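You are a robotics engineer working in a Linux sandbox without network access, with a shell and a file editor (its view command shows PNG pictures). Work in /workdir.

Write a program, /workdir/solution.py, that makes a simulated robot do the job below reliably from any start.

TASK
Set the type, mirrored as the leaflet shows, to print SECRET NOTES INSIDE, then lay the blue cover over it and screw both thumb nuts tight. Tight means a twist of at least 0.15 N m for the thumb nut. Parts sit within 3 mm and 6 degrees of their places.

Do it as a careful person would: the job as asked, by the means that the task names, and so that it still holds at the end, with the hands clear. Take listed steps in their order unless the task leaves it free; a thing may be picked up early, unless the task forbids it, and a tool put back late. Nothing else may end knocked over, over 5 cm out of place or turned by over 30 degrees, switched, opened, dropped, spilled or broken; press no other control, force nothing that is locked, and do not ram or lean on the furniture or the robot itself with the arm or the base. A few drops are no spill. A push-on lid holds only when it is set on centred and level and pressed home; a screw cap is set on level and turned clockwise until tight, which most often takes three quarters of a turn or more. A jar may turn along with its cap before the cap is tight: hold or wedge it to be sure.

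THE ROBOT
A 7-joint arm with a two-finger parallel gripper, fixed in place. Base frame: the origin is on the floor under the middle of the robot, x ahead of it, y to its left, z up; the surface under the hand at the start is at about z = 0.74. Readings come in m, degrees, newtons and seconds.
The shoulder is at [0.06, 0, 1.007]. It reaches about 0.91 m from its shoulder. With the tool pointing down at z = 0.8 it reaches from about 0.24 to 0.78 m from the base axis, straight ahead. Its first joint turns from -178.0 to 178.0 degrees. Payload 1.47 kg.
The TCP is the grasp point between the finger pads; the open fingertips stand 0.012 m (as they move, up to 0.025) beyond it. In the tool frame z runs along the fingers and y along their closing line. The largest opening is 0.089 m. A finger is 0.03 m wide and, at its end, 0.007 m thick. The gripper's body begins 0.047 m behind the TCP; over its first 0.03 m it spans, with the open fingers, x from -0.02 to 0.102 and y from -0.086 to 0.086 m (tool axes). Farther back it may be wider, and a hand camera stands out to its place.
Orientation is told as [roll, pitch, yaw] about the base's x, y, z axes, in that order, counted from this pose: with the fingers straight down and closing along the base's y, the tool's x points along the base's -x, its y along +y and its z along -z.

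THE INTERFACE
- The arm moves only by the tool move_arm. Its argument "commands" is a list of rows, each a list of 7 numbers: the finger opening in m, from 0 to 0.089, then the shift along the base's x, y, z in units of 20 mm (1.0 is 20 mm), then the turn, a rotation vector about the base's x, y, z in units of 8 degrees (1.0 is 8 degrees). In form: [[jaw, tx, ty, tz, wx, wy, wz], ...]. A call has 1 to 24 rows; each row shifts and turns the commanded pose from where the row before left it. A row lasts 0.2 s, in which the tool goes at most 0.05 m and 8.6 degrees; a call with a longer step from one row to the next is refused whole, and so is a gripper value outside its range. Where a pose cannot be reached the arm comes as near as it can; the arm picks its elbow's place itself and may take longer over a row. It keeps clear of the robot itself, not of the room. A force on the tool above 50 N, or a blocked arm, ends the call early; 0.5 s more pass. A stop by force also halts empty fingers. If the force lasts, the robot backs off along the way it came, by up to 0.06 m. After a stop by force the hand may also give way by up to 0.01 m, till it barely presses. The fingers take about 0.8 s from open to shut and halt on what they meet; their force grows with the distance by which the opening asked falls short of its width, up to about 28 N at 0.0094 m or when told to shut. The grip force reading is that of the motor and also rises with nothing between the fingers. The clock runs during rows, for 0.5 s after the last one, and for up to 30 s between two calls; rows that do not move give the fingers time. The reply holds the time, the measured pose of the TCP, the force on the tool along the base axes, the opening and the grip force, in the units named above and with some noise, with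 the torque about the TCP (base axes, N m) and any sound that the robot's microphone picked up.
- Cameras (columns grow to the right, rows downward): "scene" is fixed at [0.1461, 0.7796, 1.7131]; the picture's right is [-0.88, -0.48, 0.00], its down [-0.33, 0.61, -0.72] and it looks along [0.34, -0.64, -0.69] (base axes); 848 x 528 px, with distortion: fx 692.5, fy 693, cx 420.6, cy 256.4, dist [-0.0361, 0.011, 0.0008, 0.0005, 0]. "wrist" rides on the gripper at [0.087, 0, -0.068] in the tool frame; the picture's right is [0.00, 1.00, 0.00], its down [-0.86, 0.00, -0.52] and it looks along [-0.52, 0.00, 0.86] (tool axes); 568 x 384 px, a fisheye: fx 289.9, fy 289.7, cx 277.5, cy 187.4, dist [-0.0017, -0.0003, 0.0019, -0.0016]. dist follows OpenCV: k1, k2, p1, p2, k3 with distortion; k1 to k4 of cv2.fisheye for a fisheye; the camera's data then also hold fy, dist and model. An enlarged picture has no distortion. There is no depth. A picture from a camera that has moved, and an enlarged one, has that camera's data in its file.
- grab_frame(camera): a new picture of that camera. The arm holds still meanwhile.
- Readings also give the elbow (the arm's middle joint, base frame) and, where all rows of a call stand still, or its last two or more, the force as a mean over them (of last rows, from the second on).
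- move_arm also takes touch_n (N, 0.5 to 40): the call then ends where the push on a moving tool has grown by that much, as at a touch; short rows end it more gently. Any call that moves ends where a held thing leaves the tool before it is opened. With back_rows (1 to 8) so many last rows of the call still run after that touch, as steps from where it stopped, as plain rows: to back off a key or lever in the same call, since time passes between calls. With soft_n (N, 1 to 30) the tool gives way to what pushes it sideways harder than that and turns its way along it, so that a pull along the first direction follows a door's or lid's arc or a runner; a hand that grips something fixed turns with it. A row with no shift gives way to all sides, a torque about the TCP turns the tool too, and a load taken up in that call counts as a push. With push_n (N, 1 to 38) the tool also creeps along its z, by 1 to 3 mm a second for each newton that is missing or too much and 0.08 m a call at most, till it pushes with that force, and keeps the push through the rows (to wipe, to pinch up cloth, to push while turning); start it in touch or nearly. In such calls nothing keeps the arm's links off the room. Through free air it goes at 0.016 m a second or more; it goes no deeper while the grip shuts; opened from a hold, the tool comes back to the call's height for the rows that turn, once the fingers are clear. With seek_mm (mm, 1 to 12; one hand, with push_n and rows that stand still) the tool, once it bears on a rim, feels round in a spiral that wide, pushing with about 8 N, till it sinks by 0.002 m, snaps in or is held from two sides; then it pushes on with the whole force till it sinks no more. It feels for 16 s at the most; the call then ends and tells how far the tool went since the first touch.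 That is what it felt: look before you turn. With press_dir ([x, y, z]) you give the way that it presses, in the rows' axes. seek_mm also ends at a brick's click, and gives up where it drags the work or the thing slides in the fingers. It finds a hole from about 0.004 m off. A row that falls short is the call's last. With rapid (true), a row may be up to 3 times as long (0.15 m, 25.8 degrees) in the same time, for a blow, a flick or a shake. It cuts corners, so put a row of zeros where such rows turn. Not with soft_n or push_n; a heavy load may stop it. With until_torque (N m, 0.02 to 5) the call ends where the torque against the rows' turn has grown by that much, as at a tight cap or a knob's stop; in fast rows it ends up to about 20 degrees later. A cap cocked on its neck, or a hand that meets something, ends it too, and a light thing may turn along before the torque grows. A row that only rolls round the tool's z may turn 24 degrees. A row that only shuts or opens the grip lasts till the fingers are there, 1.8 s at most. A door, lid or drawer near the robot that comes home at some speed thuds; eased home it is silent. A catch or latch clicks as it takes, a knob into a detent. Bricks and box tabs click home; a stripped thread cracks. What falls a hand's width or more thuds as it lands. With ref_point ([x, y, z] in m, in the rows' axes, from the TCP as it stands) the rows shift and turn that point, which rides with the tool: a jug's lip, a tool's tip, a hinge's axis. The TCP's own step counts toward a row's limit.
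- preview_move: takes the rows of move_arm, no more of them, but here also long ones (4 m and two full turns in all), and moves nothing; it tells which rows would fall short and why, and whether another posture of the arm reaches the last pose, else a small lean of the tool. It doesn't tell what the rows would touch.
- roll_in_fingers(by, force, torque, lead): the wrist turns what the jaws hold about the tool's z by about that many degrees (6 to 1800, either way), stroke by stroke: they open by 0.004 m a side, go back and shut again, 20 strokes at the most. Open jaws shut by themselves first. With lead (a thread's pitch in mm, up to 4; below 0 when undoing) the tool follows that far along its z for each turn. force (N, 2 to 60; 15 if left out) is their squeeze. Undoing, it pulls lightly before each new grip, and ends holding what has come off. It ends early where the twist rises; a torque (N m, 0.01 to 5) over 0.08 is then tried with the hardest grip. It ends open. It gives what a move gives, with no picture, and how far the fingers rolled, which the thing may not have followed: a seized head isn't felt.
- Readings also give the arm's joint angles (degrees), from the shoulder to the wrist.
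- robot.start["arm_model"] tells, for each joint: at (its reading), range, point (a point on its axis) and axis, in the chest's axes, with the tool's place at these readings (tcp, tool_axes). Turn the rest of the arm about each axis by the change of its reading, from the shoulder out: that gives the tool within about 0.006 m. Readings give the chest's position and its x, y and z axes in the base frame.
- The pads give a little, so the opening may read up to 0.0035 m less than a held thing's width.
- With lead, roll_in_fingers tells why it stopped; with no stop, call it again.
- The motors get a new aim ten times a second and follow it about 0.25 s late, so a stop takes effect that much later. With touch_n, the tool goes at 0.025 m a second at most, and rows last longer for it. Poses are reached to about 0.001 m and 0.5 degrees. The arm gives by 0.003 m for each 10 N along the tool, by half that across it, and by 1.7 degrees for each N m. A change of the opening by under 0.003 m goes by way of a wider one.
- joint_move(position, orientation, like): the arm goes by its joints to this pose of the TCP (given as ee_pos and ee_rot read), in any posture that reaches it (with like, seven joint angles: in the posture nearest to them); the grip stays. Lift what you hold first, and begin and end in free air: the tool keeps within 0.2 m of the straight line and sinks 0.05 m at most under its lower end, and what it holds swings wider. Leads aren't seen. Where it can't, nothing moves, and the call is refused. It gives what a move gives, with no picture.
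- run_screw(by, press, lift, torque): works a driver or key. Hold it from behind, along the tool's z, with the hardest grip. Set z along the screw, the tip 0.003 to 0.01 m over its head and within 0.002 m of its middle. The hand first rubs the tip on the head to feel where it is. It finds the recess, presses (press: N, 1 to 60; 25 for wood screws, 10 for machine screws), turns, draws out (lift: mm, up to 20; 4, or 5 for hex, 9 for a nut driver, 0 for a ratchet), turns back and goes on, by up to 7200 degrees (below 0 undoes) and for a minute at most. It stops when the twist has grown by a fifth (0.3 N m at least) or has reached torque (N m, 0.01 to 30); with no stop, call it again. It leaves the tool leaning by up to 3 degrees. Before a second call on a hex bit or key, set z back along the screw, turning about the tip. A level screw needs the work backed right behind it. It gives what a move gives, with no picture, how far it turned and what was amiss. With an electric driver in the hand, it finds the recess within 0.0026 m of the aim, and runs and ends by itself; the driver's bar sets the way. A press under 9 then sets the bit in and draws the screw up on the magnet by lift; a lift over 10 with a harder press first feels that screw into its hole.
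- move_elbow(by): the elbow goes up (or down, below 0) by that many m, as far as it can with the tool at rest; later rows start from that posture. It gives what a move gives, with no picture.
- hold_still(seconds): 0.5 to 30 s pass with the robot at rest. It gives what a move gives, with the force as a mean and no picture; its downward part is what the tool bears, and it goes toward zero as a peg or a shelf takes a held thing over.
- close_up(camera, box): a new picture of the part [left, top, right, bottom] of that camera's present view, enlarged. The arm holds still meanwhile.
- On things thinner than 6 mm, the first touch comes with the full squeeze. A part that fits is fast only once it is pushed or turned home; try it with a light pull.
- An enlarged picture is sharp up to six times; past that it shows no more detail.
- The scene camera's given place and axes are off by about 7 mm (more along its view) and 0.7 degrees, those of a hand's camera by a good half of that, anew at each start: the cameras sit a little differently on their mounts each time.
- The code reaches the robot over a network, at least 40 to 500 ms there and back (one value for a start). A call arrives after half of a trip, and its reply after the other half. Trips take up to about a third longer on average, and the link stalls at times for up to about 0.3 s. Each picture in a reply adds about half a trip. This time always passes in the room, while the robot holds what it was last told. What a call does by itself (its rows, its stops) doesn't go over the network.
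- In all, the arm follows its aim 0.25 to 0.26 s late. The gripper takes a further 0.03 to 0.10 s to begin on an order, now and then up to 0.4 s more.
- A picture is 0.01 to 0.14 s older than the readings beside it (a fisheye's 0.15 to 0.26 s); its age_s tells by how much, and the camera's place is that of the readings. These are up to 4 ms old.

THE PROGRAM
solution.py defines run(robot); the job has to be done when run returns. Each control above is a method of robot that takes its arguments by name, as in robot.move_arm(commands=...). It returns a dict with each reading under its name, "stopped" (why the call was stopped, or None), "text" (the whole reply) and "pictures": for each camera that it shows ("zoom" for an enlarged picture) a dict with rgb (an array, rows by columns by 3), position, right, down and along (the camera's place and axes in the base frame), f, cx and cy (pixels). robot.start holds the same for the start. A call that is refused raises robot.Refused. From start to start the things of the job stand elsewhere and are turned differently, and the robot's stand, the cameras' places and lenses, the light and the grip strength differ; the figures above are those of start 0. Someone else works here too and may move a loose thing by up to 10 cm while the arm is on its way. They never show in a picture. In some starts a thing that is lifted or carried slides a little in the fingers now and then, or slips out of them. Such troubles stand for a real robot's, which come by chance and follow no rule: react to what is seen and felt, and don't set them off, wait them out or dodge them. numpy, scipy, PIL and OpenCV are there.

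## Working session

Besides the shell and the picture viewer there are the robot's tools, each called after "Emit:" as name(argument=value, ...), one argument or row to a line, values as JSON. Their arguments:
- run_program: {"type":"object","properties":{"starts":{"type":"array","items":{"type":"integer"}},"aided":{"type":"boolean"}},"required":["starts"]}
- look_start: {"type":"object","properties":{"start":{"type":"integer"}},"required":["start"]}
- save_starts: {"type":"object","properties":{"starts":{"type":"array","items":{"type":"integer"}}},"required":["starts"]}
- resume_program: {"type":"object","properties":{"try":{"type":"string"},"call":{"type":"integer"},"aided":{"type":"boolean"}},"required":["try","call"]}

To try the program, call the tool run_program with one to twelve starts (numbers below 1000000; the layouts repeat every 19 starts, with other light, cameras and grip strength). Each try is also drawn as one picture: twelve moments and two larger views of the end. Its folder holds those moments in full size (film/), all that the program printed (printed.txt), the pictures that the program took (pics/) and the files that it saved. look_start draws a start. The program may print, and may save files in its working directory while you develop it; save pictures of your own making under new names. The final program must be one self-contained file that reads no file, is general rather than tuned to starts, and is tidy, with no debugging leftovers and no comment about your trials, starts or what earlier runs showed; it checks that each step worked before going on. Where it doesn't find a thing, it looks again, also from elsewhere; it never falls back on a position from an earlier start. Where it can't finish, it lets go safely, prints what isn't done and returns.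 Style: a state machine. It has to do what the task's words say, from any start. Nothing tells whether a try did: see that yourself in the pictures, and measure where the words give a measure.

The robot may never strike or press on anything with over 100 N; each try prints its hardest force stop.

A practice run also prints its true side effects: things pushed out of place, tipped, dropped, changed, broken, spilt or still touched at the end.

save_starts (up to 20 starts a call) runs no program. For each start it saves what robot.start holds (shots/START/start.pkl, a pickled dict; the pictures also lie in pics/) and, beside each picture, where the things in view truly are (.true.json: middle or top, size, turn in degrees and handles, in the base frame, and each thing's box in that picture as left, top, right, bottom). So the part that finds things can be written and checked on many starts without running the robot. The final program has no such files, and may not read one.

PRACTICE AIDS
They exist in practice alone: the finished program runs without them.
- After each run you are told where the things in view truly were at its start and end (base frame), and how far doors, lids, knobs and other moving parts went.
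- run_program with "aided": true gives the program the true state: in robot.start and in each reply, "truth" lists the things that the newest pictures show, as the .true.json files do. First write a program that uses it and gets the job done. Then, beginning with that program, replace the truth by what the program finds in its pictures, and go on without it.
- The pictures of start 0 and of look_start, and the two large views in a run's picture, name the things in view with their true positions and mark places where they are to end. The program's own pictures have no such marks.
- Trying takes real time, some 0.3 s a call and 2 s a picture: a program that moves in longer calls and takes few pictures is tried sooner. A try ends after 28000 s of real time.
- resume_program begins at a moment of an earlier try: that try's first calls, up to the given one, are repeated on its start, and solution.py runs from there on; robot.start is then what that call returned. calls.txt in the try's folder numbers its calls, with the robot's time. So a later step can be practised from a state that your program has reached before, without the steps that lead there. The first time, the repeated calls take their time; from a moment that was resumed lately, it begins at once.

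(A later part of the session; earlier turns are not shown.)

```bash
cd /workdir && cat src/d_world.py
```

```text
# ---------------------------------------------------------------- what lies where, and grasps

def solid(box, spacing=0.004):
    return grid(*[np.linspace(low, high, int((high - low) / spacing) + 2)
                  for low, high in zip(*box)])


def slab(half, low, high, spacing=0.005):
    return solid(((-half[0], -half[1], low), (half[0], half[1], high)), spacing)


BLOCK_SOLID = np.r_[solid(FOOT), solid((STEM[0], (*STEM[1][:2], LETTER_HEIGHT)))]
NUT_SOLID = np.concatenate([circle(radius, z) for radius in (0.007, NUT_RADIUS)
                            for z in (0, 0.006, NUT_HEIGHT)])
PLATE_SOLID = np.concatenate([slab(PLATE_HALF, 0.008, PLATE_TOP), *(
    slab((0.004, 0.004), PLATE_TOP, STUD_TOP) + (x, 0, 0) for x in (STUD_X, -STUD_X))])
COVER_SOLID = np.r_[slab(COVER_BODY, 0, COVER_THICK), slab(COVER_TAB, 0, COVER_THICK)]
REST_SOLID = slab(REST_HALF, -0.008, 0)
SOLIDS = {"nut": NUT_SOLID, "stray nut": NUT_SOLID, "cover": COVER_SOLID}


def solid_of(kind):
    return SOLIDS.get(kind, BLOCK_SOLID)


def tent(leaflet):
    """Points of the leaflet's face and of the back that props it up."""
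    face = apply(frame(roll=90 - LEAFLET_LEAN), grid(np.linspace(-LEAFLET_HALF, LEAFLET_HALF, 44),
                                                     np.linspace(0, LEAFLET_SLOPE, 32), [0.0]))
    return apply(leaflet, np.r_[face, face * [1, -1, 1] + [0, 2 * face[:, 1].max(), 0]])


def gap(hand, opening, points):
    """The least distance between the hand and these points."""
    local = apply(inverse(hand), points)
    local = local[(abs(local[:, :2]) < 0.15).all(1)]
    boxes = hand_boxes(opening)
    outside = np.maximum(boxes[:, :1] - local, local - boxes[:, 1:]).clip(0)
    return np.linalg.norm(outside, axis=-1).min(initial=0.05)


@dataclass
class Grasp:
    """A hand pose, the opening on the way in, the width to expect, and whether the thing can go
    to its place like that or has to be put down and taken anew. For a stray thing, the place is
    any at which it stands; its pose in the hand and the pitch to put it down at are given."""
    hand: np.ndarray
    opening: float
    width: float
    final: bool
    hold: np.ndarray = None
    release: float = None


def corner_grasp(pose, yaw, pitch, ahead, height, width):
    """The hand, pitched, with its lowest fingertip corner so far past the thing's axis."""
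    side = -1 if pitch < 0 else 1
    return (frame(place_of(pose), yaw) @ frame((side * ahead, 0, height), pitch=pitch)
            @ frame((-side * 0.015, 0, fingertip(width))))


PITCHES = (0, 15, -15, 25, 35, 45, 55, 65)


def block_grasps(block):
    """Ways to take a standing block, the better ones first."""
    for skew, lift in itertools.product((0, 15, -15, 30, -30, 45), (0.0, 0.006)):
        for pitch, quarter in itertools.product(PITCHES, (0, 2, 1, 3)):
            width = 2 * STEM[1][1 - quarter % 2]
            ahead, height = 0.011 * (1 - abs(pitch) / 45), lift + (0.0105 if pitch else 0.0126)
            hand = corner_grasp(block.pose, yaw_of(block.pose) + 90 * quarter + skew, pitch,
                                ahead, height, width)
            right_way = quarter == 0 or quarter == 2 and block.kind in SAME_BOTH_WAYS
            yield Grasp(hand, width + (0.019 if skew else 0.014), width,
                        right_way and not (skew or lift or pitch))


def nut_grasps(nut):
    """Ways to take a nut that lies flat, the better ones first."""
    width = 2 * NUT_RADIUS
    twists = sorted(range(30, 331, 15), key=lambda twist: abs(twist - 200))
    for pitch, twist in itertools.product(PITCHES, twists):
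        hand = corner_grasp(nut.pose, azimuth(place_of(nut.pose)) + twist, pitch,
                            0.003 if pitch else 0.015, 0.002, width)
        yield Grasp(hand, 0.04, width, not pitch)


def cover_grasps(cover):
    """Ways to take the cover by a tab, with the camera above it, the better ones first."""
    width = 2 * COVER_TAB[1]
    for depth, pitch, turn in itertools.product((0.006, 0.002, -0.001), (0, 12, -12, 24), (0, 180)):
        tab = cover.pose @ frame(yaw=turn) @ frame((0.094, 0, 0))
        height = -depth - 0.008 * np.sin(np.radians(abs(pitch)))
        yield Grasp(corner_grasp(tab, yaw_of(tab), pitch, 0.015, height, width), 0.056, width, True)


def release_for(kind, hold, pitch):
    """The pitch at which to put down a stray thing, and the quarter turns that it then still
    lacks to stand."""
    lean = np.degrees(np.arctan2(hold[0, 2], hold[2, 2]))
    period, slack = (180, 40) if kind == "stray nut" else (360, 22)
    if abs(hold[1, 2]) > 0.5:
        return pitch, 1
    for rest in (0, 94, -94):
        for release in sorted(range(-28, 67, 2), key=lambda r: abs(wrap(lean + r - rest, period))):
            if abs(wrap(lean + release - rest, period)) > slack:
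                break
            hand = frame(pitch=release)
            if lowest(hand, hand_corners(0.03)) > lowest(hand @ hold, solid_of(kind)) + 0.002:
                return release, abs(rest) // 94
    return pitch, 2


def stray_grasps(stray):
    """Ways to take a thing that lies anyhow, first those by which it can be stood up."""
    pose, ranked = stray.pose, []
    if stray.kind == "stray nut":
        pose = frame(place_of(pose), np.degrees(np.arctan2(pose[1, 2], pose[0, 2])), lean_of(pose))
    points = apply(pose, solid_of(stray.kind))
    middle = (points.min(0) + points.max(0)) / 2
    ground = frame((*middle[:2], points[:, 2].min()))
    lines = [axis for axis in np.r_[pose[:3, :3].T, -pose[:3, :3].T] if abs(axis[2]) < 0.75]
    if stray.kind == "stray nut" and abs(pose[2, 2]) > 0.9:
        lines = circle(1, 0) @ pose[:3, :3].T
    for line in lines:
        yaw, roll = np.degrees([np.arctan2(-line[0], line[1]), np.arcsin(line[2])])
        aligned = frame(middle, yaw, roll=-roll) @ inverse(frame(middle, yaw)) @ pose
        for pitch, ahead, height in itertools.product((0, -15, -25, 25, 40, 55),
                                                      (0.015, 0.008, 0.0, 0.022, 0.03),
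                                                      (0.002, 0.008, 0.014, 0.02)):
            hand = corner_grasp(ground, yaw, pitch, ahead, height, 0.02)
            local = apply(inverse(hand), points)
            pad = local[(abs(local[:, 0]) < 0.015) & (local[:, 2] > -fingertip(0.02))]
            if len(pad) < 0.2 * len(points):
                continue
            hand = hand @ frame((0, (pad[:, 1].min() + pad[:, 1].max()) / 2, 0))
            hold, width = inverse(hand) @ aligned, np.ptp(pad[:, 1])
            release, turns = release_for(stray.kind, hold, pitch)
            stands = turns == 0
            cost = (3 * turns + 4 * (not is_sideways(hand)) + abs(roll) / 15 + abs(pitch) / 100
                    + 4 * max(0, 0.5 - len(pad) / len(points))
                    + stands * (1 - abs((frame(pitch=release) @ hold)[2, 2])) * 10)
            ranked += [(cost + extra, Grasp(hand, width + gape, width, stands, hold, release))
                       for gape, extra in ((0.016, 0), (0.007, 4))]
    return [grasp for _, grasp in sorted(ranked, key=lambda entry: entry[0])]


def is_same(old, new):
    if "cover" in (old.kind, new.kind) or old.kind in STRAY_PARTS:
        return old.kind == new.kind == "cover"
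    return apart(old.pose, new.pose) < 0.016


class World:
    """What is known of the table."""

    def __init__(self):
        self.table = 0.74
        self.plate = self.rest = None
        self.leaflet = np.zeros((0, 3))
        self.things = []
        self.ground = []
        self.set_cells = []
        self.type = {}
        self.covered = False
        self.tight = []
        self.blobs = []
        self.foreign = []

    def cell(self, index):
        return self.plate @ frame((*CELLS[index][1:], CELL_FLOOR))

    def stud(self, side):
        return self.plate @ frame((side * STUD_X, 0, 0))

    def loose(self, kind):
        return [thing for thing in self.things if thing.kind == kind]

    def forget(self, thing):
        self.things = [other for other in self.things if other is not thing]

    def learn(self, things):
        """Take note of things that were seen; they replace what was thought to be there."""
        for thing in things:
            self.things = [old for old in self.things if not is_same(old, thing)] + [thing]
            self.ground.append(place_of(thing.pose)[:2])

    def is_bare(self, pose):
        """Whether a place has bare table under it, as far as the big things go."""
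        spreads = [(self.plate, PLATE_HALF), (self.rest, REST_HALF)]
        spreads += [(cover.pose, half) for cover in self.loose("cover")
                    for half in (COVER_BODY, COVER_TAB)]
        return all(under is None or (abs(apply(inverse(under), place_of(pose))[:2]) > half).any()
                   for under, half in spreads)

    def within_work(self, points, margin):
        """Whether these places lie among those where the job's things were seen."""
        ground = self.ground + list(apply(self.plate, PLATE_RIM[::9, 0])[:, :2])
        area = cv2.convexHull(np.float32(ground) * 1000)
        return [cv2.pointPolygonTest(area, tuple(point[:2] * 1000), True) > -1000 * margin
                for point in points]

    def unexplained(self, view):
        """A picture's wood and brass that nothing known accounts for, and the pixels that count."""
        blocks = [self.cell(index) for index in self.set_cells]
        blocks += [thing.pose for thing in self.things if thing.kind not in SOLIDS]
        nuts = [thing.pose for thing in self.things if thing.kind.endswith("nut")]
        nuts += [raised(self.stud(side), NUT_SEAT) for side in self.tight]
        known = [self.leaflet, *map(block_corners, blocks), *map(nut_corners, nuts)]
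        bare = [apply(pose, RUBBER_CORNERS[1::2] * [0.8, 0.8, 1])
                for pose in blocks if pose[2, 2] > 0.99]
        if self.rest is not None:
            known.append(apply(self.rest, slab(np.add(REST_HALF, 0.009), -COVER_REST, 0, 1)))
        bar = slab((COVER_BODY[0], 0.006), COVER_THICK, COVER_THICK, 1)
        bare += [apply(cover.pose, bar + (0, y, 0))
                 for cover in self.loose("cover") for y in (0.0185, -0.0185)]
        known, bare = (np.any([np.zeros(view.grey.shape), *map(view.silhouette, shapes)], 0)
                       for shapes in (known, bare))
        size = 2 * round(0.0012 * view.scale(view.eye * [1, 1, 0] + self.table * UP)) + 1
        known = cv2.dilate(np.uint8(known), np.ones((size, size))) > 0
        warm = np.clip((view.warmth - 0.1) / 0.12, 0, 1)
        counts = (view.clear > 0) & (~known | bare & (warm > 0.8))
        return warm * counts, counts

    def obstacles(self, but=None):
        clouds = [self.leaflet, apply(self.plate, PLATE_SOLID)]
        clouds += [apply(self.cell(index), BLOCK_SOLID) for index in self.set_cells]
        clouds += [apply(thing.pose, solid_of(thing.kind))
                   for thing in self.things if thing is not but]
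        clouds += [apply(raised(self.stud(side), NUT_SEAT), NUT_SOLID) for side in self.tight]
        if self.covered:
            clouds.append(apply(raised(self.plate, COVER_SEAT), COVER_SOLID))
        if self.rest is not None:
            clouds.append(apply(self.rest, REST_SOLID))
        return np.concatenate(clouds)

    def has_room(self, hand, opening, obstacles, margin=0.003):
        """Whether the hand can come down to that pose and leave it again."""
        poses = [raised(hand, by) for by in (0, 0.02, APPROACH)]
        return (all(reachable(pose) for pose in poses)
                and lowest(hand, hand_corners(0.03)) > self.table - 0.0002
                and all(gap(pose, opening, obstacles) > margin for pose in poses[:2])
                and all(gap(pose, opening, self.leaflet) > 0.008 for pose in poses))

    def grasp_for(self, thing, margin=0.003, skip=0):
        """The best way to take a thing that has room, or a later one."""
        obstacles = self.obstacles(but=thing)
        ways = {"nut": nut_grasps, "cover": cover_grasps}.get(
            thing.kind, stray_grasps if thing.kind in STRAY_PARTS else block_grasps)
        roomy = (grasp for grasp in ways(thing)
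                 if self.has_room(grasp.hand, grasp.opening, obstacles, margin)
                 and gap(grasp.hand, grasp.width - 0.002, obstacles) > margin / 2)
        return [None, *itertools.islice(roomy, skip + 1)][-1]

    def free_places(self, near):
        """Places among the work, where there is table, that have room around them."""
        spots = grid(np.arange(0.36, 0.75, 0.015), np.arange(-0.6, 0.6, 0.015))
        spots = spots[self.within_work(spots, 0.01)]
        room = cKDTree(self.obstacles()[:, :2]).query(spots)[0]
        order = np.argsort(np.linalg.norm(spots - near[:2], axis=1) - 8 * np.minimum(room, 0.055))
        return [np.r_[spot, self.table] for spot in spots[order][room[order] > 0.025]]

    def parking(self, kind, hold, pitch, opening, near):
        """A hand pose that puts the held thing down where it is easy to take again."""
        obstacles, fallback, checks = self.obstacles(), None, 0
        margin, patience = (0.001, 8) if kind in STRAY_PARTS else (0.008, 60)
        hanging = frame(pitch=pitch) @ hold
        points = apply(hanging, solid_of(kind))
        underside = frame((*points.mean(0)[:2], points[:, 2].min()),
                          round(yaw_of(hanging) / 90) * 90)
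        for spot, twist in itertools.product(self.free_places(near), (180, 225, 135, 270, 90, 0)):
            hand = frame(spot, azimuth(spot) + twist) @ inverse(underside) @ frame(pitch=pitch)
            if (50 < twist_of(hand) < 310 and is_sideways(hand)
                    and self.has_room(hand, opening, obstacles, 0.008)):
                fallback, checks = hand if fallback is None else fallback, checks + 1
                again, outward = self.grasp_for(Thing(kind, hand @ hold), margin), spot * [1, 1, 0]
                if again and again.final and reachable(shifted(again.hand, 0.03 * outward)):
                    return hand
                if checks > patience:
                    break
        return fallback

    def gate(self, pose):
        """A pose near this one at which the arm has room to move by its joints."""
        place = place_of(pose)
        place[:2] *= min(1, GATE_REACH / np.hypot(*place[:2]))
        place[2] = max(place[2], self.table + GATE_HEIGHT)
        return frame(place, azimuth(place) + twist_of(pose), pitch_of(pose))

    def route(self, start, goal, opening):
        """Hand poses from here to there, above the things and clear of the leaflet."""
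        lifted = raised(start, max(0, self.table + CARRY - start[2, 3]))
        hub = np.r_[0.52, np.clip((start[1, 3] + goal[1, 3]) / 2, -0.25, 0.25),
                    max(lifted[2, 3], goal[2, 3])]
        hubs = [frame(hub, azimuth(hub) + twist_of(end), pitch_of(end)) for end in (start, goal)]
        ways = [[], hubs[:1], hubs[1:], hubs]
        if max(pitch_of(start), pitch_of(goal)) > 30 and abs(twist_of(start) - twist_of(goal)) > 30:
            upright = [frame(place_of(end), yaw_of(end), min(15, pitch_of(end)))
                       for end in (lifted, goal)]
            ways = [upright, upright[:1], upright[1:]] + ways
        for stops in ways:
            stops = [lifted, *stops, goal]
            poses = [pose for a, b in zip(stops, stops[1:]) for pose in between(a, b)]
            if all(reachable(pose, 0.008, 10) and gap(pose, opening, self.leaflet) > 0.008
                   for pose in poses[:-1]):
                break
        return (between(start, lifted) if lifted[2, 3] > start[2, 3] + 0.002 else []) + poses
```

```bash
cd /workdir && cat src/a_base.py; ls runs | tail -14
```

```text
"""Set the type SECRET NOTES INSIDE, lay the blue cover over it and tighten both thumb nuts.

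Lengths are in m, angles in degrees, poses are 4 x 4 matrices in the base frame. The hand's
frame has its origin in the TCP, z up the tool, y along the closing line and the camera on -x.
"""
import itertools
from collections import Counter
from contextlib import suppress
from copy import copy
from dataclasses import dataclass
from functools import cache

import cv2
import numpy as np
from scipy.ndimage import gaussian_filter1d, map_coordinates
from scipy.optimize import least_squares, minimize
from scipy.spatial import cKDTree
from scipy.spatial.transform import Rotation
from scipy.special import expit

import time  #DBG
_LOG = []  #DBG
def log(*a):  #DBG
    line = ' '.join(str(np.round(x, 4).tolist()) if isinstance(x, (np.ndarray, float, np.floating)) else str(x) for x in a)  #DBG
    if _LOG: _LOG[0].write(line + '\n'); _LOG[0].flush()  #DBG
    else: print(line)  #DBG
# The robot
SHOULDER = np.array([0.06, 0.0, 1.007])
WRIST_BACK, WRIST_OFFSET, WRIST_REACH = 0.2468, 0.076, 0.638
CAMERA_AT = np.array([-0.0865, 0.0, 0.0678])
CAMERA_AXES = np.array([[0.0, 1.0, 0.0], [0.85596, 0.0, 0.51704], [0.51704, 0.0, -0.85596]])
OPEN, GIVE, RIB = 0.089, 0.0003, 0.008
CARRY, APPROACH = 0.095, 0.065
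GATE_HEIGHT, GATE_REACH = 0.17, 0.58
UP = np.array([0.0, 0.0, 1.0])
STILL = (np.zeros(3), np.zeros(3))

# The plate: x runs along the lines from left to right, y towards the first line
LINES = ("SECRET", "NOTES", "INSIDE")
CELLS = [(letter, ((len(word) - 1) / 2 - i) * 0.022, (1 - row) * 0.037)
         for row, word in enumerate(LINES) for i, letter in enumerate(word)]
PLATE_HALF, PLATE_TOP, CELL_HALF, CELL_FLOOR = (0.1162, 0.0561), 0.015, (0.00995, 0.012), 0.008
STUD_X, STUD_TOP, STUD_END, THREAD, COVER_SEAT = 0.098, 0.032, 0.002, 0.0015, 0.0155
NUT_SEAT, NUT_GRIP, NUT_OPENING = 0.0195, 0.05, 0.036
TORQUES = (0.4, 0.27, 0.24, 0.22, 0.2, 0.2)

# The loose things, each with its origin in the middle of its underside
FOOT = ((-0.0094, -0.0114, 0.0), (0.0094, 0.0114, 0.0075))
STEM = ((-0.0078, -0.0097, 0.0075), (0.0078, 0.0097, 0.0285))
RUBBER = ((-0.0073, -0.0088, 0.0285), (0.0073, 0.0088, 0.0305))
LETTER_HEIGHT, FOOT_BEVEL = 0.0314, 0.0003
NUT_RADIUS, NUT_HEIGHT = 0.0135, 0.012
COVER_BODY, COVER_TAB, COVER_THICK = (0.074, 0.054), (0.116, 0.021), 0.004
REST_HALF, COVER_REST = (0.058, 0.056), 0.012
LEAFLET_HALF, LEAFLET_SLOPE, LEAFLET_LEAN = 0.212, 0.305, 30.0

# Outlines of the mirrored letters in tenths of a mm; a second outline is a hole
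GLYPHS = {
    "S": "-22 -69 -39 -61 -47 -53 -54 -33 -52 -11 -48 -4 -35 7 -19 13 10 19 17 24 20 32 14 41 3 44"
         " -16 43 -44 35 -44 63 -4 70 14 70 27 67 41 60 51 47 54 34 52 14 47 5 37 -3 22 -10"
         " -10 -18 -16 -23 -18 -30 -16 -37 -12 -40 0 -44 23 -42 52 -32 52 -61 18 -70 -8 -70",
    "E": "-50 -70 -50 -42 12 -42 12 -11 -43 -11 -43 17 12 17 12 42 -47 42 -47 70 50 70 50 -70",
    "C": "-57 -61 -57 -30 -26 -42 -12 -42 0 -38 10 -32 18 -19 20 0 18 19 10 32 0 38 -12 42 -26 42"
         " -57 30 -57 61 -34 69 -9 70 15 67 31 59 48 42 58 14 58 -14 48 -42 31 -59 15 -67 -9 -70"
         " -34 -69",
    "R": "-61 -70 -42 -27 -35 -15 -26 -6 -38 7 -44 19 -45 41 -37 56 -24 66 -6 70 60 70 60 -70"
         " 24 -70 24 -18 9 -18 3 -21 -5 -30 -24 -70 | -3 12 10 8 24 8 24 43 2 42 -6 37 -9 24",
    "T": "-18 -70 -18 42 -61 42 -61 70 61 70 61 42 18 42 18 -70",
    "N": "-62 -70 -62 70 -27 70 -27 -18 22 70 62 70 62 -70 27 -70 27 18 -22 -70",
    "O": "-13 -70 -37 -60 -54 -40 -62 -13 -62 13 -54 40 -37 60 -13 70 13 70 37 60 54 40 62 13"
         " 62 -13 54 -40 37 -60 13 -70 | -7 -43 7 -43 20 -33 28 -10 28 10 20 33 7 43 -7 43 -20 33"
         " -28 10 -28 -10 -20 -33",
    "I": "-18 -70 -18 70 18 70 18 -70",
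    "D": "-34 -59 -50 -43 -57 -29 -62 0 -57 29 -50 43 -34 59 -18 66 0 70 61 70 61 -70 0 -70"
         " -18 -66 | 6 -42 26 -42 26 42 6 42 -10 35 -20 24 -25 0 -20 -24 -10 -35",
}
SAME_BOTH_WAYS = "NOI"
SMALL_KINDS = (*GLYPHS, "nut")


# ---------------------------------------------------------------- geometry

def frame(at=(0.0, 0.0, 0.0), yaw=0.0, pitch=0.0, roll=0.0):
    pose = np.eye(4)
    pose[:3, :3] = Rotation.from_euler("xyz", [roll, pitch, yaw], degrees=True).as_matrix()
    pose[:3, 3] = at
    return pose


def apply(pose, points):
    return np.asarray(points, float) @ pose[:3, :3].T + pose[:3, 3]


def inverse(pose):
    return np.linalg.inv(pose)


def shifted(pose, by):
    return frame(by) @ pose


def raised(pose, by):
    return shifted(pose, by * UP)


def level(pose, z):
    """The pose made level, at that height."""
    return frame((*pose[:2, 3], z), yaw_of(pose))


def place_of(pose):
    return pose[:3, 3].copy()


def yaw_of(pose):
    return np.degrees(np.arctan2(-pose[0, 1], pose[1, 1]))


def pitch_of(pose):
    return np.degrees(np.arctan2(-pose[2, 0], pose[2, 2]))


def lean_of(pose):
    return np.degrees(np.arccos(np.clip(pose[2, 2], -1, 1)))


def wrap(angle, period=360.0):
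    return (angle + period / 2) % period - period / 2


def apart(a, b):
    """Horizontal distance between two poses."""
    return np.linalg.norm(a[:2, 3] - b[:2, 3])


def azimuth(point):
    return np.degrees(np.arctan2(point[1] - SHOULDER[1], point[0] - SHOULDER[0]))


def twist_of(pose):
    """The hand's yaw against the arm's plane; the last joint has its ends next to 0 and 360."""
    return (yaw_of(pose) - azimuth(place_of(pose))) % 360


def reachable(pose, spare=0.0, end=20):
    axis = pose[:3, 2]
    flange = place_of(pose) + WRIST_BACK * axis - SHOULDER
    along = flange @ axis
    across = np.linalg.norm(flange - along * axis) - WRIST_OFFSET
    near = np.hypot(*pose[:2, 3]) < 0.26
    return (np.hypot(along, across) <= WRIST_REACH + spare and not near
            and end <= twist_of(pose) <= 360 - end)


def is_sideways(pose):
    """Whether a steeply pitched hand points across the arm's plane, which keeps the wrist bent."""
    return pitch_of(pose) < 30 or 55 <= abs(twist_of(pose) - 180) <= 120


def step_from(a, b):
    """The shift and the turn that lead from one pose to another."""
    turn = Rotation.from_matrix(b[:3, :3] @ a[:3, :3].T).as_rotvec(degrees=True)
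    return place_of(b) - place_of(a), turn


def between(start, goal, stride=0.04):
    """Hand poses on the straight way to the goal, turning the way that the last joint allows."""
    a, b = place_of(start), place_of(goal)
    turn = wrap(yaw_of(goal) - yaw_of(start))
    if abs(turn) > 10:
        turn = twist_of(goal) - twist_of(start) + azimuth(b) - azimuth(a)
    tilt = pitch_of(goal) - pitch_of(start)
    count = int(max(np.linalg.norm(b - a) / stride, np.hypot(turn, tilt) / 7.5)) + 1
    return [frame(a + (b - a) * s, yaw_of(start) + turn * s, pitch_of(start) + tilt * s)
            for s in np.arange(1, count + 1) / count]


def camera_over(point, yaw, pitch):
    """The hand pose that puts the camera at this point."""
    return frame(point, yaw, pitch) @ frame(-CAMERA_AT)


def corners(box):
    return np.array(list(itertools.product(*zip(*box))))


def grid(*axes):
    return np.stack(np.meshgrid(*axes, indexing="ij"), -1).reshape(-1, len(axes))


def circle(radius, z, count=24):
    angle = np.arange(count) * 2 * np.pi / count
    return np.stack([radius * np.cos(angle), radius * np.sin(angle), np.full(count, z)], 1)


def fingertip(opening):
    """How far the fingertips stand beyond the TCP."""
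    return np.interp(opening, [0.02, 0.04, 0.06, OPEN], [0.0254, 0.0241, 0.0211, 0.012])


def hand_boxes(opening):
    """The hand as boxes: fingertips, fingers, links, body, what lies behind, and the ribs."""
    half, tip, links = opening / 2, fingertip(opening), 0.052 + 0.4 * opening
    return np.array([
        ((-0.015, half, -tip), (0.015, half + 0.007, 0.018 - tip)),
        ((-0.015, -half - 0.007, -tip), (0.015, -half, 0.018 - tip)),
        ((-0.016, half, 0.018 - tip), (0.016, half + 0.017, 0.05)),
        ((-0.016, -half - 0.017, 0.018 - tip), (0.016, -half, 0.05)),
        ((-0.016, -links, 0.035), (0.016, links, 0.08)),
        ((-0.025, -0.052, 0.047), (0.025, 0.052, 0.08)),
        ((-0.038, -links, 0.08), (0.057, links, 0.14)),
        ((-0.110, -0.020, 0.05), (-0.030, 0.020, 0.125)),
        ((-0.060, -0.060, 0.14), (0.060, 0.060, 0.30)),
        ((-0.008, half, RIB - tip), (0.008, half + 0.0145, 0.0)),
        ((-0.008, -half - 0.0145, RIB - tip), (0.008, -half, 0.0))])


@cache
def hand_corners(opening):
    return np.concatenate([corners(box) for box in hand_boxes(opening)])


def lowest(pose, points):
    return apply(pose, points)[:, 2].min()


035_start28
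035_start7
036_start38
036_start39
036_start40
036_start41
036_start42
036_start43
036_start44
036_start45
036_start46
036_start47
036_start48
036_start49
```

```bash
cd /workdir && cat src/f_rest.py
```

```text
    # -- states: the cover

    def fit_held_cover(self):
        """Look at the cover in the fingers; gives the picture, or None if it isn't seen."""
        view = self.arm.look(apply(self.arm.pose @ self.hold, (0.04, 0, 0)), 170)
        fits = [fit_edges(view, view.blue, view.hand @ frame(pitch=droop) @ self.hold, cover_edges,
                          FREE, (0.004, 0.002, 0.001), 0.01) for droop in (0, -4, 4, -8)]
        pose, share, _ = max(fits, key=lambda fit: fit[1])
        hold = inverse(view.hand) @ pose
        log("held cover", place_of(hold) * 1000, yaw_of(hold), pitch_of(hold), lean_of(hold), "share", share, "at", place_of(pose) * 1000, yaw_of(pose), pitch_of(pose))  #DBG
        if share < 0.5:
            return None
        self.hold = hold
        return view

    def track_type(self, view):
        """Bring the plate's pose up to date by the letters; False if too few are in place."""
        world, pairs = self.world, []
        for index, stood in world.type.items():
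            if view.sees(apply(world.plate @ stood, FACE[::7])).all():
                pose, likeness = fit_letter(view, CELLS[index][0], world.plate @ stood)
                if likeness > 0.85:
                    pairs.append((place_of(stood), place_of(pose)))
        if len(pairs) < 3:
            return False
        stood, seen = np.transpose(pairs, (1, 0, 2))
        fit = least_squares(
            lambda x: 1000 * (apply(nudged(world.plate, x, LEVEL), stood) - seen)[:, :2].ravel(),
            np.zeros(3), loss="cauchy", f_scale=0.3)
        log("type", len(pairs), fit.x, fit.fun.round(2))  #DBG
        world.plate = nudged(world.plate, fit.x, LEVEL)
        return True

    def cover_hand(self, height):
        """The hand pose that holds the cover so high over its seat."""
        hands = [self.world.plate @ frame((0, 0, COVER_SEAT + height), yaw) @ inverse(self.hold)
                 for yaw in (0, 180)]
        return min(hands, key=lambda hand: abs(twist_of(hand) - twist_of(self.arm.pose)))

    def carry_cover(self):
        """Bring the cover over the plate, high enough that it may droop."""
        if self.bring(self.cover_hand(0.045)) and self.fit_held_cover():
            return self.lay_cover
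        return self.put_back

    def lay_cover(self):
        """Lower the cover over the type and the studs, until it or the fingertips bear."""
        arm = self.arm
        if self.attempt("lay the cover", 24) % 6 == 5:
            return self.put_back
        there = arm.feel(self.cover_hand(0.029), 3.0, rest=2) and self.holding()
        view = there and self.fit_held_cover()
        if not view or not self.track_type(view):
            return self.put_back
        ready = self.cover_hand(0.025)
        if arm.feel(ready, 3.0):
            arm.settle(ready, 0.0003, 5, 0.15)
            log("aim error", step_from(ready, arm.pose)[0] * 1000, step_from(ready, arm.pose)[1])  #DBG
            arm.lower(0.027, 3.0, 0.002)
        log("cover lowered", step_from(self.cover_hand(0), arm.pose)[0] * 1000, step_from(ready, arm.pose)[1])  #DBG
        if not self.holding():
            return self.dropped
        if arm.pose[2, 3] > self.cover_hand(0.011)[2, 3]:
            arm.feel(raised(arm.aim, ready[2, 3] + 0.004 - arm.aim[2, 3]), 10.0)
            return self.lay_cover
        arm.grip(self.grasp.opening)
        self.hold = None
        self.rise()
        return self.check_cover

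    def return_cover(self):
        """Put the cover back on its rest; the type is then read anew."""
        arm, world = self.arm, self.world
        self.attempt("put the cover back", 4)
        hands = [world.rest @ frame(yaw=yaw) @ inverse(self.hold) for yaw in (0, 180)]
        hand = min(hands, key=lambda hand: (not reachable(hand),
                                            abs(twist_of(hand) - twist_of(arm.pose))))
        if not self.set_down(hand):
            return self.put_back
        self.target, world.type = Thing("cover", hand @ self.hold), {}
        arm.grip(self.grasp.opening)
        self.hold = None
        self.rise()
        return self.look_around

    def check_cover(self):
        """See whether the cover lies flat on the plate; if not, it is a loose thing again."""
        world = self.world
        self.arm.jaw = OPEN
        x, y, _ = place_of(world.plate)
        view = self.look_down(x, y, 0.26, 25, 190)
        cover = self.spot_cover(view, (x, y), 0.25, (COVER_SEAT, 0.0, 0.028, 0.04))
        if not cover:
            return self.look_around
        self.track_plate(view)
        off = inverse(raised(world.plate, COVER_SEAT)) @ cover.pose
        log("cover on", place_of(off) * 1000, yaw_of(off), lean_of(off), cover.score)  #DBG
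        if np.linalg.norm(place_of(off)) < 0.004 and lean_of(off) < 2:
            world.forget(cover)
            world.covered = True
            self.read_type(view)
        return self.choose

    # -- states: the nuts

    def next_stud(self):
        return self.world.stud(1 if 1 not in self.world.tight else -1)

    def nut_hand(self, height, twist=335):
        """The hand pose, ready to turn clockwise, with the TCP so high over the stud's foot."""
        place = place_of(self.next_stud()) + height * UP
        return frame(place, azimuth(place) + twist)

    def start_nut(self):
        """Set the held nut on its stud."""
        arm = self.arm
        if self.attempt("set a nut on its stud", 16) % 4 == 3:
            return self.put_back
        if not self.bring(self.nut_hand(STUD_TOP + 0.008) @ inverse(self.hold)):
            return self.put_back
        view = arm.look(apply(arm.pose @ self.hold, (-0.03, 0, 0)), 150)
        for freedom in (0, 2):
            pose, share, _ = fit_edges(view, view.tint / 200, view.hand @ self.hold, nut_edges,
                                       (freedom,), (0.005, 0.002, 0.0015), 0.01, 0.0006)
            hold = inverse(view.hand) @ pose
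            log("held nut", (place_of(hold) - place_of(self.hold)) * 1000, place_of(self.hold) * 1000, share)  #DBG
            likely = apart(hold, self.hold) < 0.0013 or self.tries["missed the stud"] % 2
            if share > 0.4 and likely:
                self.hold = hold
                break
        view.hide(nut_corners(pose))
        if not (self.track_type(view) or self.track_plate(view)):
            return self.put_back
        ready = self.nut_hand(STUD_TOP + 0.003) @ inverse(self.hold)
        if arm.feel(ready, 3.0):
            arm.settle(ready)
            log("aim error", step_from(ready, arm.pose)[0] * 1000)  #DBG
            arm.lower(0.009, 5.0, 0.001)
        log("nut touches", step_from(ready, arm.pose)[0] * 1000)  #DBG
        return self.thread_nut if self.holding() else self.dropped

    def regain_nut(self):
        """Take hold of a nut that was left on its stud, whether or not the thread has it."""
        arm = self.arm
        self.attempt("take the nut on its stud", 4)
        height = self.target.pose[2, 3] - self.world.table
        self.width, self.hold = 2 * NUT_RADIUS, frame(-fingertip(2 * NUT_RADIUS) * UP)
        across = min(twist_of(self.next_stud()) % 180 + 180, 335)
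        self.grasp = Grasp(self.nut_hand(height - self.hold[2, 3], across), 0.045, self.width, True)
        arm.jaw = self.grasp.opening
        if self.travel(raised(self.grasp.hand, 0.03)) and arm.feel(self.grasp.hand, 3.0):
            arm.settle(self.grasp.hand, 0.0004, 3)
        arm.grip(0.0)
        if not self.holding():
            return self.dropped
        return self.thread_nut if height > NUT_SEAT + 0.005 else self.turn_nut

    def thread_nut(self):
        """Turn the nut under a light push, and try by a light pull whether the thread took it."""
        arm = self.arm
        arm.send([STILL] * 4, push_n=8.0)
        nut = level(arm.pose @ self.hold, 0)
        log("nut sunk", (arm.pose @ self.hold)[2, 3] - self.world.table)  #DBG
        turns = np.linspace(0, 25 - twist_of(arm.aim), 41)[1:]
        arm.follow([nut @ frame(yaw=turn) @ inverse(nut) @ arm.aim for turn in turns], push_n=6.0)
        low = arm.pose[2, 3]
        for by in [0.0045] + [0.0015] * 7:
            arm.send([upward(by)] + [STILL] * 3)
            log("pull", -arm.reply["mean force"][2], arm.pose[2, 3] - low, (arm.pose @ self.hold)[2, 3] - self.world.table)  #DBG
            if not self.holding():
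                return self.dropped
            if arm.reply["mean force"][2] < -2.5:
                arm.send([upward(-0.002)])
                self.hold = None
                return self.turn_nut
        self.tries["missed the stud"] += 1
        sunk = self.world.table + STUD_TOP - (level(arm.pose, low) @ self.hold)[2, 3]
        if abs(sunk) < 0.006:
            self.hold = raised(self.hold, sunk - 0.001)
        arm.send([upward(0.006), STILL])
        arm.aim = arm.pose
        return self.start_nut

    def straddle(self, twist):
        """Let go of the nut, turn back and centre the open fingers on it."""
        arm = self.arm
        arm.grip(NUT_OPENING)
        arm.aim = arm.pose
        arm.roll(twist - twist_of(arm.aim))
        arm.feel(self.nut_hand(NUT_GRIP, twist), 4.0, rest=2)
        view = arm.look(apply(arm.pose, (-0.03, 0, -0.02)), 150)
        for height in (NUT_SEAT, STUD_TOP - 0.004):
            view.hide(nut_corners(raised(self.next_stud(), height)))
        if not self.track_type(view):
            self.track_plate(view)
        arm.settle(self.nut_hand(NUT_GRIP, twist), 0.0004, 3)

    def turn_nut(self):
        """Give the nut one stroke of the wrist."""
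        arm = self.arm
        self.attempt("screw a nut down", 16)
        self.straddle(335)
        arm.grip(0.0)
        if not self.holding():
            return self.dropped
        arm.send([upward(-0.002)])
        free = arm.roll(25 - twist_of(arm.aim), until_torque=0.12)
        log("stroke", free, twist_of(arm.pose), arm.pose[2, 3] - self.world.table)  #DBG
        return self.turn_nut if free else self.tighten_nut

    def tighten_nut(self):
        """Tighten the nut by torque, and see that it has come all the way down. The first stroke
        asks for all that the fingers can give; where they slip, the next asks for less."""
        arm = self.arm
        torque = TORQUES[self.attempt("tighten a nut", len(TORQUES))]
        self.straddle(250)
        tight = arm.twist(torque)
        seat = raised(self.next_stud(), NUT_SEAT)
        depth = stud_depth(arm.look(place_of(seat) + NUT_HEIGHT * UP, 60), seat)
        log("tight", tight, depth, arm.reply.get("fingers rolled"))  #DBG
        if not tight or depth is None or depth > 0.002:
            return self.turn_nut
        self.world.tight.append(-1 if 1 in self.world.tight else 1)
        self.rise()
        return self.choose

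    # -- states: the end

    def finish(self):
        """Take the hand away."""
        self.arm.jaw = OPEN
        x, y, _ = place_of(self.world.plate)
        self.track_plate(self.look_down(x, y, 0.24, 25, 165))
        print("The type is set, the cover lies on it and both thumb nuts are tight.")

    def give_up(self, reason):
        """Put down what is held, take the hand away and tell what is left undone."""
        arm, world = self.arm, self.world
        with suppress(Stuck, arm.robot.Refused):
            if self.hold is not None and self.holding():
                self.tries.clear()
                self.rise()
                (self.return_cover if self.target.kind == "cover" else self.park)()
        with suppress(arm.robot.Refused):
            if self.hold is not None and self.holding():
                arm.lower(arm.pose[2, 3] - world.table, 3.0, 0.005)
            arm.grip(min(OPEN, arm.width + 0.008))
            self.rise()
        blocks, nuts = len(CELLS) - len(world.set_cells), 2 - len(world.tight)
        steps = {f"setting {blocks} of the blocks": blocks, "laying the cover": not world.covered,
                 f"tightening {nuts} of the thumb nuts": nuts}
        undone = ", ".join(step for step, left in steps.items() if left)
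        print(f"Stopped: {reason}. Not done: {undone or 'the last look at the work'}.")


def run(robot):
    _LOG.append(open('log.txt', 'w'))  #DBG
    Job(robot).run()
```

```bash
cd /workdir && grep -n "out of reach\|at its end" runs/036_*/log.txt | cut -c1-220 | awk -F: '{print $1}' | uniq -c; grep -n "#7[0-9] \|#8[0-9] \|#9[0-9] \|#10[0-9] \|STATE" runs/036_start45/log.txt | awk -F: '$1>70 && $1<190' | cut -c1-330
```

```text
     14 runs/036_start45/log.txt
96:   #70 t 134.5 [0.3371, 0.455, 0.9841] [0.1, 13.8, -179.8] e [0.6, -0.3, 0.3] F [0.0, 0.5, -0.5] Tz -0.01 w 0.089 q [62, 6, 2, 108, -15, 60, 70]
97:   #71 t 136.1 [0.3369, 0.4552, 0.9841] [0.1, 13.8, -179.8] e [0.4, -0.1, 0.3] F [0.1, 0.0, 0.6] Tz 0.0 w 0.089 q [62, 7, 2, 108, -15, 60, 70]
98:   #72 t 137.4 [0.337, 0.4551, 0.9841] [0.1, 13.8, -179.8] e [0.5, -0.2, 0.3] F [0.1, -0.2, -0.3] Tz 0.02 w 0.089 q [62, 7, 2, 108, -15, 60, 70]
99:   #73 picture off [-0.1, -0.1, -0.3] opening 0.089
103:STATE choose 320 None
104:STATE examine 320 None
105:   #74 t 141.8 [0.2785, 0.2753, 0.9099] [0.1, 25.1, 179.9] e [-0.0, -0.2, -0.6] F [0.3, 0.0, 0.5] Tz 0.04 w 0.089 q [92, -30, -28, 155, -49, 52, 97]
106:   #75 t 142.6 [0.2789, 0.2756, 0.9103] [0.2, 25.1, 179.8] e [0.4, 0.1, -0.2] F [-0.6, 0.0, -0.1] Tz -0.01 w 0.089 q [92, -30, -28, 155, -49, 52, 97]
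107:   #76 t 144.1 [0.278, 0.2752, 0.8627] [-0.1, 25.1, -179.9] e [-0.5, -0.3, 0.2] F [0.3, -0.8, 0.6] Tz 0.01 w 0.089 q [89, -22, -30, 158, -54, 41, 102]
108:   #77 picture off [0.0, -0.2, -0.1] opening 0.089
109:   #78 t 146.2 [0.3778, 0.1858, 0.8627] [-0.1, 25.1, -179.9] e [-0.7, 0.4, 0.3] F [0.1, -0.1, 0.1] Tz 0.01 w 0.089 q [77, -26, -46, 159, -66, 34, 85]
110:   #79 picture off [0.2, -0.0, -0.3] opening 0.089
111:   #80 t 148.3 [0.2843, 0.1023, 0.8625] [-0.3, 24.9, -179.8] e [0.0, 0.0, 0.0] F [0.5, 0.4, 0.9] Tz -0.02 w 0.089 q [81, -98, -57, 181, -81, 93, 80] out of reach, approached as far as the arm can: row 4 (row 4: joint 4 at its end (1 is at the shoulder); short by 0.009 m and 0.0 degrees)
112:   #81 picture off [0.0, -0.2, 0.1] opening 0.089
116:STATE choose 338 None
117:STATE examine 338 None
118:   #82 t 151.0 [0.2846, 0.1019, 0.8625] [0.1, 24.9, -179.8] e [0.0, 0.0, 0.0] F [0.5, -0.1, -0.5] Tz 0.01 w 0.089 q [81, -97, -56, 181, -81, 92, 80] out of reach, approached as far as the arm can: row 1
119:   #83 t 153.6 [0.3761, 0.4507, 0.863] [0.1, 25.1, 179.9] e [0.0, 0.0, 0.0] F [-0.4, -0.3, -0.8] Tz 0.03 w 0.089 q [176, -63, -92, 114, -90, 86, 110] out of reach, approached as far as the arm can: row 10 (row 10: joint 1 at its end (1 is at the shoulder); short by 0.012 m and 0.0 degrees)
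120:   #84 picture off [-0.4, 0.1, 0.2] opening 0.089
121:   #85 t 154.8 [0.3757, 0.4507, 0.863] [-0.1, 25.1, 179.9] e [0.0, 0.0, 0.0] F [0.5, 0.0, -0.1] Tz -0.03 w 0.089 q [175, -63, -92, 114, -90, 86, 110] out of reach, approached as far as the arm can: row 1
122:   #86 t 155.7 [0.3766, 0.4514, 0.863] [-0.1, 25.1, 179.9] e [0.0, 0.0, 0.0] F [-0.2, -0.5, -0.4] Tz -0.02 w 0.089 q [175, -65, -90, 114, -91, 88, 110] out of reach, approached as far as the arm can: row 1 (row 1: joint 1 at its end (1 is at the shoulder); short by 0.034 m and 0.0 degrees)
123:   #87 picture off [-0.0, 0.1, 0.1] opening 0.089
124:   #88 t 156.9 [0.3768, 0.4512, 0.8629] [0.0, 25.1, 179.9] e [0.0, 0.0, 0.0] F [-0.8, 0.7, 0.3] Tz 0.0 w 0.089 q [176, -64, -91, 114, -90, 87, 110] out of reach, approached as far as the arm can: row 1
125:   #89 t 157.8 [0.3788, 0.4515, 0.8629] [-0.1, 25.1, 179.9] e [0.0, 0.0, 0.0] F [1.0, 0.3, 0.3] Tz 0.04 w 0.089 q [176, -64, -91, 114, -90, 87, 110] out of reach, approached as far as the arm can: row 1 (row 1: joint 1 at its end (1 is at the shoulder); short by 0.035 m and 0.0 degrees)
126:   #90 picture off [-0.0, 0.2, 0.2] opening 0.089
132:STATE choose 361 None
133:STATE fetch 362 ('stray block', [0.59, 0.6457, 0.7474], -71)
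134:   #91 t 168.8 [0.3787, 0.4516, 0.8631] [-0.1, 25.2, 179.9] e [0.0, 0.0, 0.0] F [0.2, 0.5, -0.2] Tz -0.03 w 0.089 q [176, -63, -92, 114, -90, 86, 110] out of reach, approached as far as the arm can: row 1
135:   #92 t 169.7 [0.381, 0.4518, 0.8633] [-0.1, 25.1, 179.9] e [0.0, 0.0, 0.0] F [-0.1, -0.6, 0.3] Tz 0.01 w 0.0489 q [175, -65, -91, 114, -91, 87, 110] out of reach, approached as far as the arm can: row 1 (row 1: joint 1 at its end (1 is at the shoulder); short by 0.035 m and 4.0 degrees)
136:STATE take 370 ('stray block', [0.59, 0.6457, 0.7474], -71)
138:   #93 t 170.8 [0.384, 0.454, 0.8623] [-0.5, 25.5, 179.7] e [0.0, 0.0, 0.0] F [-0.1, 0.4, -0.1] Tz -0.01 w 0.0489 q [176, -67, -90, 114, -93, 89, 110] out of reach, approached as far as the arm can: row 2 (row 2: joint 1 at its end (1 is at the shoulder); short by 0.006 m and 1.0 degrees)
139:   #94 t 171.6 [0.384, 0.4539, 0.8623] [-0.5, 25.5, 179.7] e [0.0, -0.1, 0.0] F [-0.6, 0.6, 0.6] Tz -0.01 w 0.0489 q [176, -67, -90, 114, -93, 89, 110]
140:   #95 t 172.7 [0.3851, 0.4523, 0.8626] [-0.4, 25.5, 179.8] e [1.1, -1.7, 0.3] F [0.1, 0.4, 0.0] Tz 0.02 w 0.0489 q [175, -65, -91, 114, -92, 87, 110]
141:STATE look_around 373 ('stray block', [0.59, 0.6457, 0.7474], -71)
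142:   #96 t 173.7 [0.3849, 0.4524, 0.8625] [-0.5, 25.5, 179.7] e [0.0, 0.0, 0.0] F [0.0, -0.2, -0.6] Tz 0.01 w 0.0489 q [175, -64, -92, 114, -91, 86, 110] out of reach, approached as far as the arm can: row 1
143:   #97 t 175.1 [0.3864, 0.4533, 0.8639] [-0.5, 25.5, 179.7] e [0.0, 0.0, 0.0] F [0.1, 0.1, -0.6] Tz 0.0 w 0.089 q [175, -64, -91, 113, -91, 86, 109] out of reach, approached as far as the arm can: row 1 (row 1: joint 1 at its end (1 is at the shoulder); short by 0.034 m and 1.0 degrees)
144:   #98 picture off [-0.3, 0.1, -0.1] opening 0.089
145:   #99 t 176.4 [0.3767, 0.4404, 0.9096] [0.0, 25.8, 180.0] e [0.5, -1.0, -0.9] F [-0.1, 0.6, 0.4] Tz 0.02 w 0.089 q [172, -62, -85, 114, -87, 90, 108]
146:   #100 t 177.7 [0.3774, 0.4408, 0.9097] [0.1, 25.8, 179.9] e [0.0, 0.0, 0.0] F [0.7, -0.2, -1.5] Tz -0.02 w 0.089 q [175, -32, -104, 116, -65, 64, 102] out of reach, approached as far as the arm can: row 1
147:   #101 t 181.5 [0.4678, 0.0801, 0.9621] [-0.2, 39.9, 179.9] e [-0.0, -0.2, -0.8] F [-0.3, 0.2, 0.8] Tz 0.01 w 0.089 q [23, -30, -16, 160, -54, 15, 54]
148:   #102 t 182.4 [0.4681, 0.0803, 0.9626] [-0.2, 40.0, 179.9] e [0.3, -0.0, -0.3] F [0.0, -0.1, -0.4] Tz -0.02 w 0.089 q [23, -30, -16, 159, -54, 15, 54]
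149:   #103 t 183.6 [0.468, 0.0803, 0.9626] [-0.2, 40.0, 179.9] e [0.2, -0.0, -0.3] F [-0.1, -0.7, 0.2] Tz 0.0 w 0.089 q [23, -30, -16, 159, -54, 15, 54]
150:   #104 picture off [0.2, -0.1, 0.2] opening 0.089
155:STATE choose 394 ('stray block', [0.59, 0.6457, 0.7474], -71)
156:STATE examine 394 ('stray block', [0.59, 0.6457, 0.7474], -71)
157:   #105 t 193.4 [0.3703, 0.4461, 0.9102] [-0.3, 24.9, -178.8] e [-0.4, 0.0, -0.2] F [0.1, -0.5, 0.2] Tz -0.01 w 0.089 q [86, 11, -26, 120, -26, 40, 79]
158:   #106 t 194.3 [0.3702, 0.4462, 0.9102] [-0.3, 24.9, -178.8] e [-0.5, 0.1, -0.2] F [0.0, 0.5, 1.3] Tz 0.01 w 0.089 q [86, 11, -26, 120, -26, 40, 79]
159:   #107 t 196.5 [0.5053, 0.6085, 0.862] [-0.1, 25.2, -180.0] e [-0.6, -0.2, -0.4] F [0.2, -0.2, 0.0] Tz 0.0 w 0.089 q [68, 58, -17, 54, -8, 56, 64]
160:   #108 picture off [0.2, -0.3, -0.6] opening 0.089
161:   #109 t 198.6 [0.6086, 0.5389, 0.862] [-0.1, 25.1, -180.0] e [-0.6, -0.5, -0.5] F [-0.3, -0.1, 0.0] Tz 0.0 w 0.089 q [57, 59, -16, 53, -7, 53, 54]
169:STATE choose 423 ('stray block', [0.59, 0.6457, 0.7474], -71)
170:STATE examine 423 ('stray block', [0.59, 0.6457, 0.7474], -71)
181:STATE choose 448 ('stray block', [0.59, 0.6457, 0.7474], -71)
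182:STATE fetch 448 ('S', [0.4502, 0.0844, 0.7405], -20)
186:STATE take 458 ('S', [0.4499, 0.0836, 0.7405], -19)
```

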